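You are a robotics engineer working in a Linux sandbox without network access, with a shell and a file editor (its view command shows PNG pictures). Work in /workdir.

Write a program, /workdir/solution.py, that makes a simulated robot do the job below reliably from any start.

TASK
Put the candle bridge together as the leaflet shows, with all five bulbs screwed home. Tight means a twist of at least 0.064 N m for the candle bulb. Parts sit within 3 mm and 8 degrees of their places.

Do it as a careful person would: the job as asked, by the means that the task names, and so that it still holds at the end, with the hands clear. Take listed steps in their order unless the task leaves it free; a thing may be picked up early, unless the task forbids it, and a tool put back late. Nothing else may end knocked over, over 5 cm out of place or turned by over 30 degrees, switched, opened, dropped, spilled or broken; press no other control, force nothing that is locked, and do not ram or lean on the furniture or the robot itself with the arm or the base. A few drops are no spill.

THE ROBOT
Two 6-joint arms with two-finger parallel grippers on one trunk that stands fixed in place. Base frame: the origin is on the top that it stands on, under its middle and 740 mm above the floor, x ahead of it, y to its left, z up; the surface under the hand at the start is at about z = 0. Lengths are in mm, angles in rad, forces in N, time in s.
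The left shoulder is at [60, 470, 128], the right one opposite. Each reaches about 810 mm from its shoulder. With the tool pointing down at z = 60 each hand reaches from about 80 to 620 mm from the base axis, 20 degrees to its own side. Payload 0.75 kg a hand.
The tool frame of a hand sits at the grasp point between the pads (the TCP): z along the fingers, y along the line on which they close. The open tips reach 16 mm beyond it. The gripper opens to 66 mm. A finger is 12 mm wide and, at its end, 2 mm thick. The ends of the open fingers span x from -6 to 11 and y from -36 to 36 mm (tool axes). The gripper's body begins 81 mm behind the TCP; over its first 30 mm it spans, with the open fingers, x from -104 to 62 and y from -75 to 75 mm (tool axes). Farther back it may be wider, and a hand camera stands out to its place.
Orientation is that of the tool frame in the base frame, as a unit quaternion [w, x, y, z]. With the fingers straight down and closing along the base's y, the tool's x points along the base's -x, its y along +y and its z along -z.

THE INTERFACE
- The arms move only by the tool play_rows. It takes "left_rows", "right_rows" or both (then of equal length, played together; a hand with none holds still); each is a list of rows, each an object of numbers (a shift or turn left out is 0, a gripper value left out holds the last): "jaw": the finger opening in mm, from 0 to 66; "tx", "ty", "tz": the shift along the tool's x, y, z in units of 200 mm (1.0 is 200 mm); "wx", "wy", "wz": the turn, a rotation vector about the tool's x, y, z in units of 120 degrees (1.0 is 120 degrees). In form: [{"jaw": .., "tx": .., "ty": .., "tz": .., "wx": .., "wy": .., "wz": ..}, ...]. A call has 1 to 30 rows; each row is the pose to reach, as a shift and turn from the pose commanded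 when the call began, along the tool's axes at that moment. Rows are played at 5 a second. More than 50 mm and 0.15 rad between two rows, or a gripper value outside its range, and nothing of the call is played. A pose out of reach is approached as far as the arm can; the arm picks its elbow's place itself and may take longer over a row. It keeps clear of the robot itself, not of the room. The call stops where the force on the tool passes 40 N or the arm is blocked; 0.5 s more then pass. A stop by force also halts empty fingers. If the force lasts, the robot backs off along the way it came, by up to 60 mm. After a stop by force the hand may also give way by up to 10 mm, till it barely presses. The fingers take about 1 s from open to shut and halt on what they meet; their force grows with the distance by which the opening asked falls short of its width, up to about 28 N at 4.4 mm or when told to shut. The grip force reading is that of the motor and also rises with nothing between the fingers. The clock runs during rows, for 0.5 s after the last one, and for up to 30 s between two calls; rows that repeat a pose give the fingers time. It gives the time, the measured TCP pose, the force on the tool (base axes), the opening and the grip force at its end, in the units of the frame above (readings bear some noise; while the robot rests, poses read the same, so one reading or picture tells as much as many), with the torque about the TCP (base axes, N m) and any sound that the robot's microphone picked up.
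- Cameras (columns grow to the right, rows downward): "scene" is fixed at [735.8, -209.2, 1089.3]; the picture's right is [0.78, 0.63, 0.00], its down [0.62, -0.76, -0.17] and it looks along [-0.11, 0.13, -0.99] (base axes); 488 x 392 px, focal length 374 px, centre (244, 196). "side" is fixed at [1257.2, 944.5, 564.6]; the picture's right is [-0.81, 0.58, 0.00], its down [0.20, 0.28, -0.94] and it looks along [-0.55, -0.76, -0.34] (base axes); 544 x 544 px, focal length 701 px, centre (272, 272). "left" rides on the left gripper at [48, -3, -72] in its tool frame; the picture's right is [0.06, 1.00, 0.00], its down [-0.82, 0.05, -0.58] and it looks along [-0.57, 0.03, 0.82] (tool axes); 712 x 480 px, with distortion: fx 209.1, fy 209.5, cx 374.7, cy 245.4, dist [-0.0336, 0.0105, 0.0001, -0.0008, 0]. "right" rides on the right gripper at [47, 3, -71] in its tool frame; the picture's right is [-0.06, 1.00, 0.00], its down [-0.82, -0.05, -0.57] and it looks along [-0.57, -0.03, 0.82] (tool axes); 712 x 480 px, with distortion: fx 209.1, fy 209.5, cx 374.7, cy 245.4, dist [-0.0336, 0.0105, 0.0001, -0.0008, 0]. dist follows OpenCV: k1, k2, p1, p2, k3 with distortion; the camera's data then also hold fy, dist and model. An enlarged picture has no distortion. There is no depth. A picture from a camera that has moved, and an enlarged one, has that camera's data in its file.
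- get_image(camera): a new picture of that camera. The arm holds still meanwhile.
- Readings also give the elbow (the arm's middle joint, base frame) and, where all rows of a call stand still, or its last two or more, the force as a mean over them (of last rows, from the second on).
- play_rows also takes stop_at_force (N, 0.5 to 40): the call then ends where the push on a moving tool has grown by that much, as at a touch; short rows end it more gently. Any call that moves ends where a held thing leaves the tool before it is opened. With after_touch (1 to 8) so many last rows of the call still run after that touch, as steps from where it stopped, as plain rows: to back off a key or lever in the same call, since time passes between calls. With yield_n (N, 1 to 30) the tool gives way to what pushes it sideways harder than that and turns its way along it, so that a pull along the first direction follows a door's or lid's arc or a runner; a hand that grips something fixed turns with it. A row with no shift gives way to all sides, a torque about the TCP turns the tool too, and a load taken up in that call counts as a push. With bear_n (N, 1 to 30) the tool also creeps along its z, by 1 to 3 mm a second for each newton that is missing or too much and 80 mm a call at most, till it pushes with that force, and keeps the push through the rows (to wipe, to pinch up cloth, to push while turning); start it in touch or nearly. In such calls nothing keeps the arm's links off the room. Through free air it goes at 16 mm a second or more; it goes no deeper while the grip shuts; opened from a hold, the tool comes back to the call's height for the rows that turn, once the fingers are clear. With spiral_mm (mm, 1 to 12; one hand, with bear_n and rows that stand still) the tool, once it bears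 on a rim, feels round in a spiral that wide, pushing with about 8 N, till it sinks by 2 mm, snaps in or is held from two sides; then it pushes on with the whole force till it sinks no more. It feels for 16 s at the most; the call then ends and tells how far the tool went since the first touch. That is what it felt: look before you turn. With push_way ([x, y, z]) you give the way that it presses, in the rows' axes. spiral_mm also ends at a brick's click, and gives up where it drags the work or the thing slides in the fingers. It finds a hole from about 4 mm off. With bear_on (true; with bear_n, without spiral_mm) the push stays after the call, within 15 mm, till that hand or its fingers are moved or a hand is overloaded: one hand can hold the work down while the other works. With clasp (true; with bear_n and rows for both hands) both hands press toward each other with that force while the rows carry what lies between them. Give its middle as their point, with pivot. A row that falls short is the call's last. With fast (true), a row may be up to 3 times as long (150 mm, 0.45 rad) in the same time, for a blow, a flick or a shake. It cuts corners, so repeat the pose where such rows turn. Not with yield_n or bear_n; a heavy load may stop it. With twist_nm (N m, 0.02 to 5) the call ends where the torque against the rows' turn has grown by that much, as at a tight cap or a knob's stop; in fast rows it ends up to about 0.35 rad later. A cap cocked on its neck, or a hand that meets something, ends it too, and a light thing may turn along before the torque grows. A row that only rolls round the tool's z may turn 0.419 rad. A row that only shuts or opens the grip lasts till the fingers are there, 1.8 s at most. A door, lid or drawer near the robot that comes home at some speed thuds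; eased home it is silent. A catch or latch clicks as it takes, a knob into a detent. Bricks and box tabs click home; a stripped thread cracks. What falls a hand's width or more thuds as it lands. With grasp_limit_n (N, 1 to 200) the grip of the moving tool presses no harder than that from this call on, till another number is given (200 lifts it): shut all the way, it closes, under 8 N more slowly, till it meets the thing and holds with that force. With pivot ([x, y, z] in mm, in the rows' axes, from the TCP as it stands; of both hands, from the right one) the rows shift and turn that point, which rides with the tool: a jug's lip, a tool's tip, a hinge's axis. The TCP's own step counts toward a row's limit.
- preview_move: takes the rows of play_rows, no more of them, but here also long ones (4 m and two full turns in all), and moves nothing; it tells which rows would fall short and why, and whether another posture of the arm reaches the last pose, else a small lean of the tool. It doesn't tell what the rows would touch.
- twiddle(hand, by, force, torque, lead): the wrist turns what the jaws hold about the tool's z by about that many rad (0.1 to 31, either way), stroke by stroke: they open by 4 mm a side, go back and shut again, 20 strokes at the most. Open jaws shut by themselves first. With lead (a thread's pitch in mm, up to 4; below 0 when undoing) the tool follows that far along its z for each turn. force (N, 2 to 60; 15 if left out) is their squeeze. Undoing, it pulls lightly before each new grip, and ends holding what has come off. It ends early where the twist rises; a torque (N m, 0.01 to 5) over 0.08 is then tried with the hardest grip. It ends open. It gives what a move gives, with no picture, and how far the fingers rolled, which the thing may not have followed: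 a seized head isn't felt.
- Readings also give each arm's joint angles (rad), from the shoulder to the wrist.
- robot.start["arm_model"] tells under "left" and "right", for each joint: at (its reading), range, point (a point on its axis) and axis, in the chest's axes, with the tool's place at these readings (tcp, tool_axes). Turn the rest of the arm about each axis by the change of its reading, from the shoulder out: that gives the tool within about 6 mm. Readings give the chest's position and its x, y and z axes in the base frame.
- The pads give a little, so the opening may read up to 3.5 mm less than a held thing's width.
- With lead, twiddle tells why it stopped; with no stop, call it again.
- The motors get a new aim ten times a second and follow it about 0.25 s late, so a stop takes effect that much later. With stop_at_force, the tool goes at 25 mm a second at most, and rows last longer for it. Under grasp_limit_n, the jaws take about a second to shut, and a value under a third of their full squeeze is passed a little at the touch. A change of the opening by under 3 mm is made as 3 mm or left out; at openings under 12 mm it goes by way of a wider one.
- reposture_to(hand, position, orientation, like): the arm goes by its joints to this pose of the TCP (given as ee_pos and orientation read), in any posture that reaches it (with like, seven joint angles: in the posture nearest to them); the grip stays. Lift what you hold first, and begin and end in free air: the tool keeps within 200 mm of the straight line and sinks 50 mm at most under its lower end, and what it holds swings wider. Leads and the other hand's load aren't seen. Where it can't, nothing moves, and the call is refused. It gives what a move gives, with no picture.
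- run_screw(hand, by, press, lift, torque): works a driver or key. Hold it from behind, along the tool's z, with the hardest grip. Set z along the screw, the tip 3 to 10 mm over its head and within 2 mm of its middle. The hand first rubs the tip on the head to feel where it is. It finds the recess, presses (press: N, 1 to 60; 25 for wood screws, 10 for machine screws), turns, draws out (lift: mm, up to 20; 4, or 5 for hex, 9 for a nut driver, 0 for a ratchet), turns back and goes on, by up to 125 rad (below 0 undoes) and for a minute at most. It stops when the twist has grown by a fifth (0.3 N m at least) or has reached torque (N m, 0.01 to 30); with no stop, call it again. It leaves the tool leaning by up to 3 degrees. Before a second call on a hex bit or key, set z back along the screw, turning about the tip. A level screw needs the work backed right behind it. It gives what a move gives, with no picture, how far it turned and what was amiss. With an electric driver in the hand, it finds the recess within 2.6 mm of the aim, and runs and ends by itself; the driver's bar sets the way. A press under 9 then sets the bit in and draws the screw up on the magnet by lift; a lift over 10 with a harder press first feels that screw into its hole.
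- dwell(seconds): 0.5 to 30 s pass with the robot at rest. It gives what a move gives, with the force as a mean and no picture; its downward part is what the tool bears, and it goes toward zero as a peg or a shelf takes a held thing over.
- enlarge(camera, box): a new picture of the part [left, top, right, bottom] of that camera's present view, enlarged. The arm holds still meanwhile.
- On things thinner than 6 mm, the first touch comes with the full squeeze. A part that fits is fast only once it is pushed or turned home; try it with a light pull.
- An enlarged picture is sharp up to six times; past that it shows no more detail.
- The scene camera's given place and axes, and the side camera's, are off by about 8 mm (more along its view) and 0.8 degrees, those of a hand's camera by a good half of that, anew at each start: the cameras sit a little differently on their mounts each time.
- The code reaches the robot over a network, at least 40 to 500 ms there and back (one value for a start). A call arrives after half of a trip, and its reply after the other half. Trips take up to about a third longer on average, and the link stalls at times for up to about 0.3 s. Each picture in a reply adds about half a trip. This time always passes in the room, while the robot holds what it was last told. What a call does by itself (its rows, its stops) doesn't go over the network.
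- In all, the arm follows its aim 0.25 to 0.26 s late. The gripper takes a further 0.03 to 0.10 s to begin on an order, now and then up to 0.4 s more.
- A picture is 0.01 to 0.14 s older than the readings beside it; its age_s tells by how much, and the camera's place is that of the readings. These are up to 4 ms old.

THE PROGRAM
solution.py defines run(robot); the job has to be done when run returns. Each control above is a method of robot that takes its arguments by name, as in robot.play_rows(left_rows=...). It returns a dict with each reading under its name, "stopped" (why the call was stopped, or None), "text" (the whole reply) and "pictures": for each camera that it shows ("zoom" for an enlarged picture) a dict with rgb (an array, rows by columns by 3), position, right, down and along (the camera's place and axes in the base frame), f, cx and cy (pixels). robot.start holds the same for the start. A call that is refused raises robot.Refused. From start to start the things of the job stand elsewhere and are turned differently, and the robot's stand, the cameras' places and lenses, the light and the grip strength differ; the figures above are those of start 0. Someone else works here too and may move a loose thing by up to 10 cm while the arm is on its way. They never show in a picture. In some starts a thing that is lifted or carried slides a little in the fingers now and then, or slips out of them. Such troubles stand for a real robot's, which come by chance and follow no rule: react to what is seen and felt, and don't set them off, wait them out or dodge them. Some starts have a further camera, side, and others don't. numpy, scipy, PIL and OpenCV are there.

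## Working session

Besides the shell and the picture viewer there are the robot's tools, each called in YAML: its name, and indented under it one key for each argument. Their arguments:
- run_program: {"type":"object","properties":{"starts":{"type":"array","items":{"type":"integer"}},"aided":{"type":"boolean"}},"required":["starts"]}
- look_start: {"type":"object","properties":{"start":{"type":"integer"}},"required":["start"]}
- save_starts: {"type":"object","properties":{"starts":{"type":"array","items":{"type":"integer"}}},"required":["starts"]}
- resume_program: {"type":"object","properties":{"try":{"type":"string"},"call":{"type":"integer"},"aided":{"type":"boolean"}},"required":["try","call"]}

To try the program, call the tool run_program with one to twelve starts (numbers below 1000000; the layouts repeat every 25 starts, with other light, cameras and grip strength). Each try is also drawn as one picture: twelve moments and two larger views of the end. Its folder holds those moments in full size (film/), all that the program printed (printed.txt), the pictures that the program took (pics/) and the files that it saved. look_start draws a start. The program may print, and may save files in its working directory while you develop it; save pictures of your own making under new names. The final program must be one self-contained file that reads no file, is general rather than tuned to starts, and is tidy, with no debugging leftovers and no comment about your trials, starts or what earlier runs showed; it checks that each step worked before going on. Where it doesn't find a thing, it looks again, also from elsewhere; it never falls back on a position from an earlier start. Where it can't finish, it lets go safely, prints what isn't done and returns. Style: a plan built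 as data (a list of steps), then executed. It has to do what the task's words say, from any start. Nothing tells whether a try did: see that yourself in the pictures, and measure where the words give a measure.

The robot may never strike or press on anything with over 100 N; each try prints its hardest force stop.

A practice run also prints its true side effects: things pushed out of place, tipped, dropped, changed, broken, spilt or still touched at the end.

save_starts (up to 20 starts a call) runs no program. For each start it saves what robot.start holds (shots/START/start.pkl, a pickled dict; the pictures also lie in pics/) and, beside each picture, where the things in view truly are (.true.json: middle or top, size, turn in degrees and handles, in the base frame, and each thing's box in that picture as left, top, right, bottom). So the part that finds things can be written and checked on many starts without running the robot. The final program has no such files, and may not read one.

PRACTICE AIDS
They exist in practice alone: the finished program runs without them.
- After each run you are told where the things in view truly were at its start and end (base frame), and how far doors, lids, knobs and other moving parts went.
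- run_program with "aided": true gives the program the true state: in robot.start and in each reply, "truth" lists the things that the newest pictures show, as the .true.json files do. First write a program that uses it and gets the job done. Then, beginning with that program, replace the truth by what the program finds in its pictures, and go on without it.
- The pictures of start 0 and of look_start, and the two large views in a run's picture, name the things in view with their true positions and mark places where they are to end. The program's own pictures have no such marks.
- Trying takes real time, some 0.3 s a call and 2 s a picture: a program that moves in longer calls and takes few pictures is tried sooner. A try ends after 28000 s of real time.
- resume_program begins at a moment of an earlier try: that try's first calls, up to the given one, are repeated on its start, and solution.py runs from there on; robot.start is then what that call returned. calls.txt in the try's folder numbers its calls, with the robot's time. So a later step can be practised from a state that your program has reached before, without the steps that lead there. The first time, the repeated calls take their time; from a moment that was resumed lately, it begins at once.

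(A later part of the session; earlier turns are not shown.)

```bash
cd /workdir; ls; wc -l src/*; cat src/i_job.py
```

```text
dev
lay.py
layouts.txt
log.txt
m.png
m1.png
m2.png
mont.py
pics
runs
shots
solution.py
solution_v6_plain.py
src
src_v1
src_v2
src_v3
src_v4
src_v5
src_v6
src_v7
src_v8
start0
   311 src/a_geom.py
    67 src/b_models.py
   294 src/c_vision.py
   246 src/d_arm.py
   104 src/e_scene.py
   350 src/f_parts.py
   150 src/g_world.py
   428 src/h_plan.py
   603 src/i_job.py
    50 src/j_run.py
  2603 total


# ---------------------------------------------------------------- the skills

# A bulb sinks by LEAD for each radian that it is turned; TIGHT is the twist, in N m, that it is turned home with.
LEAD, TIGHT = 1.8 / (2 * np.pi), 0.08
# Views of the bridge from which an arm learns its errors: a place in the bridge's frame, then tilt, roll and swing.
LESSONS = (((-20, 150, 230), 10, 0, 0), ((0, 110, 230), 25, 70, 0), ((-10, 60, 240), 35, 150, 0),
           ((10, 180, 200), 20, -80, -50), ((-40, 120, 220), 35, -20, 45), ((0, 100, 220), 15, -150, 0),
           ((-20, 200, 170), 45, 0, -20))
# Where on the table the scene camera, and then the hands' cameras, look for parts that are not on the boards.
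FAR_CORNERS = ((330, 0), (620, 0), (380, -540), (620, -540), (380, 540), (620, 540))
SEARCH_PLACES = ((480, 250), (360, 150), (610, 130), (360, 340), (540, 370), (680, 280), (450, 520), (640, 500),
                 (360, 20), (580, 10), (220, 330))
# Where to try next when a part does not go in: along the camera's bearing, and across it. A tree looks a little
# nearer than it is, so it is aimed short.
PROBES = ((0, 0), (-1.2, 0), (0.8, 0), (-2.6, 0), (-0.6, 1.4), (-0.6, -1.4), (2.0, 0), (-4.0, 0))
AIM_SHORT = {'tree': 0.8, 'cup': 0.0, 'sleeve': 0.0, 'bulb': 0.0}
# How a part may have slid between the pads: how widely to seek it, and about what lean.
SLIDES = ((1, 0), (1, 0), (2, 0), (3.5, 0), (2.5, 25), (2.5, -25), (2.5, 50), (2.5, -50))


def reaching(arm, p, tilt=0, roll=0, swing=0):
    bearing = np.arctan2(p[1] - arm.shoulder[1], p[0] - arm.shoulder[0])
    return pose(tool_axes(bearing + swing * arm.outward * DEG, tilt * DEG, roll * DEG), p)


def parking(arm):
    return reaching(arm, (260, 660 * arm.outward, 290))


def apart(A, B):
    """How far apart two level poses put the ends of a long fixture."""
    return max(dist(apply(A, end)[:2], apply(B, end)[:2]) for end in ((0, 200, 0), (0, -200, 0)))


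class Job:
    """Looking, carrying and screwing, with what is known so far."""

    def __init__(self, robot):
        self.robot, self.arms = robot, [Arm(robot, side) for side in ('left', 'right')]
        self.world = self.scene_pose = None
        self.parked, self.stale, self.shaken, self.reviewed = set(), True, False, False

    # ------------------------------------------------------------ moving

    def go(self, arm, T, without=()):
        """Bring a hand to a pose along a clear way, with the other one parked."""
        for other in self.arms:
            if other is not arm:
                self.park(other)
        self.travel(arm, T, without)

    def travel(self, arm, T, without=()):
        legs = route(Room(self.world, without), arm, T)
        if not legs:
            raise Mishap(f'no clear way for the {arm.side} arm')
        self.parked.discard(arm)
        self.reviewed = False
        arm.play(np.vstack([paced(leg, step) for leg, step in zip(legs, (22, 32, 18)) if len(leg) > 1]))

    def park(self, arm):
        if arm not in self.parked:
            if self.world:
                self.travel(arm, parking(arm))
            else:
                arm.follow(arm.joints_for(parking(arm))[None])
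            self.parked.add(arm)

    def hover(self, arm, tool):
        back = clear_above(Room(self.world), arm, shifted(tool, -65 * tool[:3, 2]), 3)
        self.go(arm, back if back[2, 3] < tool[2, 3] + 150 else arm.tool_at(column(arm, tool)[8]))

    def recover(self):
        """After a mishap: notice what has left a hand, and let go of anything that is not being carried."""
        for arm in self.arms:
            if arm.held and arm.grip(0, arm.held.squeeze) < arm.held.width - 6:
                arm.held, self.stale = None, True
            if not arm.held and arm.jaw == 0:
                arm.grip(arm.opening + 10)
        self.shaken = False

    def withdraw(self):
        """Lay down what a hand holds, and take both hands away."""
        for arm in self.arms:
            if arm.held:
                arm.held.seat = arm.held.spot = None
                self.put(arm)
            self.park(arm)

    # ------------------------------------------------------------ looking

    def survey(self):
        """Find the fixtures and the loose parts with the scene camera."""
        for arm in self.arms:
            self.park(arm)
        view = scene_mosaic(self.robot, self.scene_pose)
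        fixtures = find_fixtures(view, self.world is None)
        if not fixtures:
            raise Mishap('the bridge is not in sight')
        if self.world:
            self.world.adopt({name: T for name, T in fixtures.items() if apart(T, self.world.fixtures[name]) > 5})
        else:
            self.world, self.scene_pose = World(fixtures), view.T
        for name in ('rack', 'stand'):
            self.world.update(view, fixtures[name][:3, 3] - (40, 0, 0), 250, phantoms=self.world.phantoms)
        self.world.find_aboard(view)
        for x, y in FAR_CORNERS:
            around = np.array([x, y, 0.0])
            if self.world.short_of() or any(dist(part.centre, around) < 150 for part in self.world.loose()):
                self.world.update(view, around, 170, phantoms=self.world.phantoms)
        self.world.review(view)
        self.stale, self.reviewed = False, True

    def look_for(self, seat):
        """Find a loose part for a seat: with the scene camera, or else with the hands' cameras."""
        if not self.reviewed:
            self.survey()
        if not self.is_at_hand(seat):
            self.search(seat.kind)

    def search(self, kind):
        """Look about with the hands' cameras until a loose part of a kind is found."""
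        for arm in self.arms if kind in STAND_HOLES else self.arms[::-1]:
            for x, y in SEARCH_PLACES:
                at = np.array([x, y * arm.outward, 10.0])
                if self.look_from_afar(arm, at):
                    self.world.update(arm.look(1.6, at), at, 120, self.in_the_way(arm))
                if self.world.loose(kind):
                    return
        self.world.phantoms.clear()

    def look_from_afar(self, arm, at, aside=0.0):
        arm.spread_fingers()
        T = viewpoint(Room(self.world), arm, at, self.world.solids('bridge', 'leaflet'), aside)
        if T is not None:
            self.go(arm, T)
        return T is not None

    @staticmethod
    def in_the_way(arm):
        held = [(arm.held.part.shape, arm.tool @ arm.held.grip)] if arm.held else []
        return fingers(arm.tool, arm.opening) + held

    def fit_bridge(self, arm, view, about, spread):
        """The bridge's pose as one picture shows it."""
        T = self.world.fixtures['bridge']
        screens = self.in_the_way(arm) + self.world.solids('leaflet')
        base = self.world.solids('bridge')[:1]
        parts = [part.solid for part in self.world.parts if clearance(base, part.centre) < 160]
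        for search in (True, False):
            change = T @ inverse(self.world.fixtures['bridge'])
            fit = fit_edges(view, placed(BRIDGE, T), about, spread, screens + placed(parts, change), search)
            T = fit.moved(T)
        return T, fit

    def calibrate(self, arm):
        """Learn what is amiss in an arm's readings from views of the bridge."""
        arm.forget()
        arm.spread_fingers()
        bridge = self.world.fixtures['bridge']
        for place, tilt, roll, swing in LESSONS:
            T = reaching(arm, apply(bridge, np.multiply(place, (1, arm.outward, 1))), tilt, roll, swing)
            self.go(arm, shifted(clear_above(Room(self.world), arm, shifted(T, -15 * UP)), 15 * UP))
            view = arm.look(1.6)
            if not arm.sightings:
                known = self.world.solids(*FIXTURES) + self.in_the_way(arm)
                view.balance = arm.balance = grey_balance(view, known)
            seen, fit = self.fit_bridge(arm, view, view.eye.copy(), arm.camera_spread() * 1.5 + spread_of(0.5, 0.002))
            if fit.found > 0.55 and fit.least > 0.33 and fit.count > 250:
                arm.learn(bridge @ inverse(seen) @ view.T, fit.cov)
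        arm.calibrated = len(arm.sightings) >= 5
        if not arm.calibrated:
            self.stale = True
            raise Mishap(f'the {arm.side} camera did not find the bridge')

    def find_bridge(self, arm, view, at):
        """The bridge's pose about a point of it, if it is seen; what is known of it follows if it has moved."""
        known = self.world.fixtures['bridge']
        for shift, angle in ((1.5, 0.006), (8.0, 0.03)):
            T, fit = self.fit_bridge(arm, view, at, spread_of((shift, shift, 1.0), (0.004, 0.004, angle)))
            if fit.found > 0.55 and fit.least > 0.33:
                if fit.count > 250 and apart(T, known) > 1.5:
                    self.world.adopt({'bridge': level_pose(T)})
                return T
            if fit.found > 0.6 and dist(apply(T @ inverse(known), at), at) < 3:
                return T
        return None

    def need_bridge(self, arm, view, at):
        T = self.find_bridge(arm, view, at)
        arm.misses = arm.misses + 1 if T is None else 0
        if T is None:
            self.stale, arm.calibrated = arm.misses > 1, arm.misses < 6 or bool(arm.held)
            raise Mishap('the bridge is not where it was')
        return T

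    @staticmethod
    def fit_part(view, shape, T, spread, screens, search=True):
        centre = apply(T, shape.centre)
        close = view.around(centre, shape.radius + 12, 0.15)
        fit = fit_edges(close, [(shape, T)], centre, spread, screens, search, 1.2)
        return fit.moved(T), fit

    def pinpoint(self, arm, view, part):
        """Fit a loose part to its edges; says whether they are there."""
        others = [other.solid for other in self.world.parts if 0 < dist(other.centre, part.centre) < 90]
        screens = self.in_the_way(arm) + others + self.world.solids('bridge', 'rack', 'stand')
        T, fit = self.fit_part(view, part.shape, part.T, part.leeway(), screens)
        part.exact = fit.found > 0.42
        if part.exact:
            part.T, part.doubts = T, 0
            if not part.spot:
                part.lift_onto(self.world.terrain, view.eye)
        return part.exact

    def check_grip(self, arm, view, screens=()):
        """See how the part lies in the hand: as it did when last steady, or else slid."""
        carry, R = arm.held, np.kron(np.eye(2), arm.tool[:3, :3])
        screens, best = fingers(arm.tool, arm.opening) + list(screens), (0, None, None, 0)
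        for k, (scale, lean) in enumerate(SLIDES):
            guess = arm.tool @ nudged(carry.steady_grip, np.r_[0, 0, 0, 0, lean * DEG, 0], PAD)
            spread = R @ spread_of((1.5 * scale, 0.7, 1.5 * scale), (0.02, 0.06 * scale, 0.02))
            T, fit = self.fit_part(view, carry.part.shape, guess, spread, screens, k > 0)
            grip = inverse(arm.tool) @ T
            slide = dist(apply(grip @ inverse(carry.steady_grip), PAD), PAD)
            slide += 20 * angle_between(grip[:3, 2], carry.steady_grip[:3, 2])
            worth = fit.count * dist(fit.about + fit.twist[:3], view.eye) * (fit.found - 0.3) / (1 + slide / 50)
            best = max(best, (worth, grip, slide, fit.found), key=lambda entry: entry[0])
            if k and best[3] > 0.7:
                break
        _, grip, slide, found = best
        if found > 0.42:
            carry.grip, carry.steady_grip = grip, grip if slide > 3.5 else carry.steady_grip
        return found > 0.42

    def check_seats(self, arm, part):
        """Look at a part on the bridge, and compare it and all others in plain sight with their places."""
        view = arm.look(1.8, part.centre)
        bridge = self.find_bridge(arm, view, part.centre)
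        for seen in self.world.aboard() if bridge is not None else ():
            others = [other.solid for other in self.world.parts if other is not seen]
            change = bridge @ inverse(self.world.fixtures['bridge'])
            due, screens = change @ seen.T, self.in_the_way(arm) + others + placed(BRIDGE, bridge)
            T, fit = self.fit_part(view, seen.shape, due, seen.leeway(), screens)
            if fit.count < (25 if seen is part else 40) or angle_between(view.eye - seen.centre, UP) < 15 * DEG:
                continue
            if seen.seated:
                home = fit.found > 0.45 and dist(T[:3, 3], due[:3, 3]) < 2.8 and angle_between(T[:3, 2], UP) < 7 * DEG
                seen.doubts = max(seen.doubts - 1, 0) if home else min(seen.doubts + 1, 3)
                seen.checked = not seen.doubts
            elif fit.found > 0.45:
                seen.T, seen.exact = inverse(change) @ T, True

    def inspect(self, kind):
        """Look from up to four sides at each doubtful seated part of a kind; one that is amiss is sought anew."""
        for aside, part in itertools.product((0.0, 1.6, -1.6, 3.1), self.world.seated(kind)):
            at = part.centre + (0.6 * part.shape.r + 5) * directions(np.pi / 2, np.pi + aside)
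            arm = self.arms[int(part.centre[1] < 0)]
            if not part.checked and self.look_from_afar(arm, at, aside):
                self.check_seats(arm, part)
        for part in self.world.seated(kind):
            if not part.checked and part.doubts >= 2:
                if self.world.is_covered(part):
                    print(f'A {kind} does not seem to sit well, and other parts are on top of it.')
                else:
                    self.world.drop(part)
                    self.stale = True
            part.checked = True

    # ------------------------------------------------------------ carrying

    def follow_part(self, carry, part):
        """Move a planned grip along with a part that was seen anew; says whether it still serves."""
        planned, T = carry.tool @ carry.grip, part.T
        if part.kind == 'sleeve' and T[:3, 2] @ planned[:3, 2] < 0:
            T = T @ pose(rot_y(np.pi), (0, 0, part.shape.top))
        if dist(T[:3, 3], planned[:3, 3]) > 12 or angle_between(T[:3, 2], planned[:3, 2]) > 10 * DEG:
            return False
        tools = np.array([nudged(carried_along(carry.tool, planned, T), np.r_[0, 0, 0, T[:3, 2] * a], T[:3, 3])
                          for a in np.array([0, 2, -2, 4, -4, 8, -8]) * DEG])
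        cost, jaws = judge(Room(self.world, [part]), carry.arm, tools, carry.width, 12.0)
        k = np.argmin(cost + 0.01 * np.arange(len(tools)))
        carry.part, carry.tool, carry.jaw = part, tools[k], jaws[k]
        return cost[k] < np.inf

    def find_again(self, arm, part):
        """The part that a hovering hand sees where one was thought to be."""
< truncated lines 324-327 >
...ct or part.spot) and self.pinpoint(arm, view, part):
            return part
        if part.spot:
            self.world.drop(part)
        seen = [other for other in self.world.update(view, was, 70, self.in_the_way(arm))
                if other.kind == part.kind and dist(other.centre, was) < 25]
        found = min(seen, key=lambda other: dist(other.centre, was), default=part)
        if seen:
            self.world.drop(part)
        if found in self.world.parts and (self.pinpoint(arm, view, found) or not found.doubts):
            return found
        self.world.drop(part)
        if part.kind in self.world.short_of():
            self.world.phantoms.append(part)
            self.stale = True
        raise Mishap(f'a {part.kind} is not where it was')

    def take(self, carry):
        """Look at a part from afar and from near, grip it and lift it, unless it lies otherwise than planned."""
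        arm = carry.arm
        arm.spread_fingers()
        self.hover(arm, carry.tool)
        part = self.find_again(arm, carry.part)
        part.failures += 0.3
        if not self.follow_part(carry, part):
            return
        arm.jaw = float(carry.jaw)
        self.go(arm, arm.tool_at(column(arm, carry.tool)[4]))
        if not (self.pinpoint(arm, arm.look(3, part.centre), part) and self.follow_part(carry, part)):
            part.failures += 0.7
            return
        arm.jaw, start, goal = float(carry.jaw), raised(carry.tool, 22), apply(carry.tool, PAD)
        part.failures, part.exact = part.failures + 2, False
        try:
            arm.slide(start, 8)
            if arm.ease(PAD, goal, unit(goal - apply(start, PAD)), 5, 8, 1.2) > 3.5:
                raise Mishap(f'the fingers do not get round a {part.kind}')
            if not -5 < arm.grip(0, carry.squeeze) - carry.width < 1.5:
                raise Mishap(f'the grip on a {part.kind} reads {arm.opening} mm')
        except Mishap:
            self.world.snags.append(carry.tool)
            self.stale = True
            raise
        carry.grip = carry.steady_grip = centred(inverse(arm.tool) @ carry.tool @ carry.grip)
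        arm.held = carry
        self.world.drop(part)
        arm.follow(column(arm, arm.tool)[1:4], 9)
        self.check_grip(arm, arm.look(2.5, apply(arm.tool @ carry.grip, part.shape.centre)))
        carry.steady_grip = carry.grip

    def put(self, arm):
        """Bring the held part to its spot, or to the best one that its true grip allows."""
        carry = arm.held
        carry.failures += 1
        if carry.failures > 3:
            carry.seat = carry.spot = None
        planner = Planner(self.world, self.arms, carry.part.kind, carry.seat)
        spot, tool, jaw = planner.leave(carry) or self.any_rest(arm)
        if spot.fixture and spot not in self.world.visited:
            self.world.visited.append(spot)
        if not spot.fixture:
            self.set_down(arm, spot, tool, jaw)
        elif self.insert(arm, spot, tool, jaw, planner.room):
            part = self.let_go(arm, jaw, spot.pose(self.world, spot.at_rest))
            part.spot, part.seated = spot, spot is carry.seat
            arm.follow(column(arm, arm.tool)[1:6], 14)
            self.check_seats(arm, part)

    def any_rest(self, arm):
        """A pose in which the hand can let go of its part just over the table, however the part lies in it."""
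        room, carry = Room(self.world), arm.held
        spots = table_spots(self.world, room, carry.part.kind, True)
        spot = min(spots, key=lambda spot: dist(spot.mouth, arm.shoulder))
        tool = reaching(arm, spot.mouth * (1, 1, 0))
        tool[2, 3] = max(18, 1 - apply(tool @ carry.grip, carry.part.shape.corners)[:, 2].min())
        T = tool @ carry.grip
        return Spot(carry.part.kind, None, T[:3, 3], axis=T[:3, 2]), tool, min(carry.width + 20, WIDE_OPEN)

    def let_go(self, arm, jaw, T):
        part, arm.held = Part(arm.held.part.kind, T), None
        self.world.add(part)
        arm.grip(jaw)
        return part

    def set_down(self, arm, spot, tool, jaw):
        """Lower the held part onto the table and let go."""
        carry, T = arm.held, spot.pose(self.world, 0)
        self.go(arm, shifted(tool, 25 * UP))
        self.check_grip(arm, arm.look(2.5, apply(arm.tool @ carry.grip, carry.part.shape.centre)))
        tool = carried_along(tool, tool @ carry.grip, T)
        tool[2, 3] += max(0, 2 - Room.points(arm, arm.joints_for(tool)[None], jaw)[0, :, 2].min())
        arm.slide(shifted(tool, 10 * UP), 6)
        arm.ease(PAD, apply(tool, PAD) - 1.5 * UP, -UP, 3, 0, 3)
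        self.let_go(arm, jaw, T)
        arm.follow(column(arm, arm.tool)[1:4], 9)

    def insert(self, arm, spot, tool, jaw, room):
        """Line the held part up over a hole or post, feel it in and lower it; gives up if its grip no longer serves.

        A part that only just dips has met the rim's slope, and is pushed on from where that has led it."""
        carry, kind = arm.held, spot.kind
        mouth = spot.pose(self.world, 0)[:3, 3]

        def look():
            view = arm.look(1.8, (mouth + apply(arm.tool, PAD)) / 2)
            if not self.check_grip(arm, view, self.world.solids('bridge')):
                raise Mishap(f'the {kind} is not seen in the hand')
            return view

        def at_depth(depth):
            return carried_along(tool, tool @ carry.grip, pose(p=mouth - depth * UP))

        def depth_now():
            return mouth[2] - (arm.tool @ carry.grip)[2, 3]

        def deepest():
            depths = np.linspace(spot.let_go, spot.at_rest + (1 if kind in STAND_HOLES else -4), 10)
            way = arm.joints_for(np.array([at_depth(depth) for depth in depths]))
            roomy = (room.cost(arm, way, jaw) < 0.5) & within_limits(way)
            return depths[max(np.argmin(np.r_[roomy, False]) - 1, 0)]

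        self.hover(arm, at_depth(-ABOVE))
        bridge = self.find_bridge(arm, look(), mouth)
        mouth = apply(self.need_bridge(arm, arm.look(1.2, mouth), mouth) if bridge is None else bridge, spot.mouth)
        self.go(arm, at_depth(-ABOVE - 2))
        if kind == 'bulb':
            arm.grip(0, ENTRY_SQUEEZE)
        for along, across in PROBES:
            mouth = apply(self.need_bridge(arm, look(), mouth), spot.mouth)
            mouth += rot_z(np.arctan2(*(mouth - arm.camera[:3, 3])[1::-1])) @ (along - AIM_SHORT[kind], across, 0)
            if judge(room, arm, at_depth(min(spot.let_go, 7))[None], carry.width - 4, 10.0)[0][0] == np.inf:
                return False
            arm.slide(at_depth(-9), 4)
            arm.ease(carry.grip[:3, 3], mouth - 5 * UP, -UP, 2, 6)
            look()
            if 0.9 < depth_now() < 3:
                mouth[:2] = (arm.tool @ carry.grip)[:2, 3]
                arm.ease(carry.grip[:3, 3], mouth - 5 * UP, -UP, 2, 0, 1.5)
                look()
            if depth_now() > 2.2:
                height, depth = apply(inverse(carry.grip), PAD)[2], deepest()
                if kind != 'bulb':
                    arm.ease(apply(carry.grip, height * UP), mouth + (height - depth) * UP, -UP, 2 + depth / 8, 0, 1.5)
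                if depth_now() > spot.enough:
                    return True
            arm.slide(shifted(arm.tool, (depth_now() + 8) * UP), 8)
            arm.slide(at_depth(-ABOVE - 10), 8)
            arm.slide(at_depth(-ABOVE - 2), 8)
        self.world.snags.append(tool)
        raise Mishap(f'the {kind} does not go in')

    def plan_carry(self, seat):
        """The next carry towards filling a seat: of a part for it, or of one that is in the way."""
        world, parts = self.world, self.world.loose(seat.kind)

        def first_carry(*without):
            return Planner(world, self.arms, seat.kind, seat, without).first_carry(parts)

        carry = first_carry() if world.is_free(seat) else None
        if carry:
            carry.seat = seat
            return carry
        marks = [part.centre for part in parts] + [seat.pose(world, 0)[:3, 3]]
        gaps = {other: min(dist(other.centre, mark) or np.inf for mark in marks) for other in world.loose()}
        for other in sorted(gaps, key=gaps.get)[:4]:
            if not carry and gaps[other] < 120 and first_carry(other):
                carry = Planner(world, self.arms, other.kind).first_carry([other])
        return carry

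    def fill(self, seat):
        """One move towards filling a seat: put down what a hand holds, or else take a part."""
        laden = [arm for arm in self.arms if arm.held]
        if laden:
            self.put(laden[0])
        elif carry := self.plan_carry(seat):
            self.take(carry)
        else:
            self.work_free(seat)

    def work_free(self, seat):
        """No part for a seat can be gripped: look closer at each, and if that is so, shove one to a better place."""
        for part in self.world.loose(seat.kind):
            self.look_closer(part)
        if self.plan_carry(seat):
            return
        for part in sorted(self.world.loose(seat.kind), key=lambda part: part.failures):
            if part.exact and (shove := best_shove(self.world, self.arms, part)):
                return self.shove(part, *shove)
        raise Mishap(f'no {seat.kind} can be taken')

    def shove(self, part, arm, tool, shift):
        """Lower the fingertips behind a part and push it along by a shift, or as far as it goes freely."""
        arm.jaw, start, way = SHOVE_JAW, apply(tool, PAD), unit(shift)
        self.go(arm, arm.tool_at(column(arm, tool)[4]))
        arm.slide(raised(tool, 22), 8)
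        part.exact = False
        if arm.ease(PAD, start, unit(start - apply(raised(tool, 22), PAD)), 5, 8, 1.2) < 3.5:
            left = arm.ease(PAD, start + shift + 6 * way, way, 5, dist(shift), 1.5)
            part.T = shifted(part.T, max(dist(shift) - left, 0) * way)
        arm.follow(column(arm, arm.tool)[1:4], 9)
        self.look_closer(part)

    def look_closer(self, part):
        arm, was = self.arms[int(part.centre[1] < 0)], part.centre
        part.failures += 1
        if self.look_from_afar(arm, was + 8 * UP, part.failures * 1.3):
            view = arm.look(2, was)
            for found in self.world.update(view, was, 70, self.in_the_way(arm)):
                self.pinpoint(arm, view, found)

    # ------------------------------------------------------------ screwing

    def bulb_depth(self, arm, bulb):
        """The mouth of a bulb's socket, on the bulb's own axis, and how deep the bulb is in it."""
        view = arm.look(1.8, bulb.T[:3, 3])
        bridge = self.need_bridge(arm, view, bulb.T[:3, 3])
        mouth = (apply(bridge, bulb.spot.mouth) + bulb.spot.pose(self.world, 0)[:3, 3]) / 2
        T, fit = self.fit_part(view, bulb.shape, pose(p=(*mouth[:2], bulb.T[2, 3])), spread_of((1.2, 1.2, 1.5), 0.02),
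                               self.in_the_way(arm) + placed(BRIDGE, bridge))
        bulb.doubts = bulb.doubts + 1 if fit.found < 0.45 else 0
        if bulb.doubts:
            bulb.checked = False
            raise Mishap('a bulb is not seen in its socket')
        depth = mouth[2] - T[2, 3]
        bulb.T = bulb.spot.pose(self.world, depth)
        return T[:3, 3] + depth * UP, depth

    def screw(self, seat):
        """Turn a bulb clockwise in strokes until it is seen to be down and keeps resisting, or the pads slip."""
        bulb = self.world.in_seat(seat)
        if bulb.doubts and not bulb.checked:
            self.inspect('bulb')
            return
        stroke = longest_stroke(Room(self.world, [bulb]), self.arms, seat.pose(self.world, BULB_HOME))
        if not stroke:
            raise Mishap('no hand can turn the bulb')
        arm, grip, start, arc = stroke
        start += np.arctan2(self.world.fixtures['bridge'][1, 0], self.world.fixtures['bridge'][0, 0])

        def tools(turns, depths):
            return pose(rot_z(start - turns), mouth - np.multiply.outer(depths, UP)) @ inverse(grip)

        mouth, arm.jaw = seat.pose(self.world, 0)[:3, 3], SCREW_JAW
        self.go(arm, raised(tools(0.0, 0.0), 35))
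        mouth, depth = self.bulb_depth(arm, bulb)
        turned, history, firmness = 0.0, [], 0
        while turned < 50 and len(history) < 40:
            arm.settle(tools(0.0, depth), (1.5, 1.5, 2), PAD, 2)
            mouth, depth = self.bulb_depth(arm, bulb)
            history.append((turned, depth))
            resists = firmness >= 3 and depth > BULB_HOME - 0.3 * min(firmness + 1, 8)
            slips = depth > BULB_HOME - 1.5 and any(turned - then > 14 and depth - was < 1 for then, was in history)
            if resists or slips:
                bulb.tight = bulb.checked = True
                break
            turns = np.linspace(0, min(arc, max(BULB_HOME - depth, 0) / LEAD + 2.9), 60)
            depths = np.minimum(depth + turns * LEAD, max(depth, BULB_HOME))
            if dist(arm.settle(tools(0.0, depth), (0.7, 0.7, 1.2), grip[:3, 3], 4)) > 4:
                continue
            press = 0.7 if depth > BULB_ENGAGED else 3.0
            k, stalled = self.stroke(arm, arm.joints_for(tools(turns, depths + press)))
            firmness = firmness + (2 if turns[k] < 0.6 else 1) if stalled else 0
            turned, depth = turned + turns[k], depths[k]
            arm.follow(arm.joints_for(tools(turns[k::-1], np.full(k + 1, depth))))
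        arm.follow(column(arm, arm.tool)[1:6], 14)
        if not bulb.tight:
            raise Mishap('the bulb does not go home')
        self.check_seats(arm, bulb)

    @staticmethod
    def stroke(arm, path):
        """Grip a bulb, turn it along a joint path and let go; gives the point reached and whether the twist rose."""
        if abs(arm.grip(0, SCREW_SQUEEZE) - 16.5) > 3:
            raise Mishap('the fingers missed the bulb')
        try:
            arm.play(paced(path), touching=True, twist_nm=TIGHT)
            stalled = False
        except Stopped:
            stalled = True
        arm.grip(SCREW_JAW)
        return int(np.abs(path - arm.q).sum(1).argmin()), stalled

    # ------------------------------------------------------------ what is done

    def is_steady(self):
        return not self.shaken

    def is_surveyed(self):
        return not self.stale

    @staticmethod
    def is_calibrated(arm):
        return arm.calibrated

    def is_filled(self, seat):
        return bool(self.world and self.world.in_seat(seat))

    def is_at_hand(self, seat):
        laden = any(arm.held for arm in self.arms)
        return self.is_filled(seat) or laden or bool(self.world and self.world.loose(seat.kind))

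    def is_tight(self, seat):
        return self.is_filled(seat) and self.world.in_seat(seat).tight

    def is_inspected(self, kind):
        return all(self.is_filled(seat) and self.world.in_seat(seat).checked for seat in SEATS[kind])

    def is_reviewed(self):
        return self.reviewed

    def is_withdrawn(self):
        return all(arm in self.parked and not arm.held for arm in self.arms)
```

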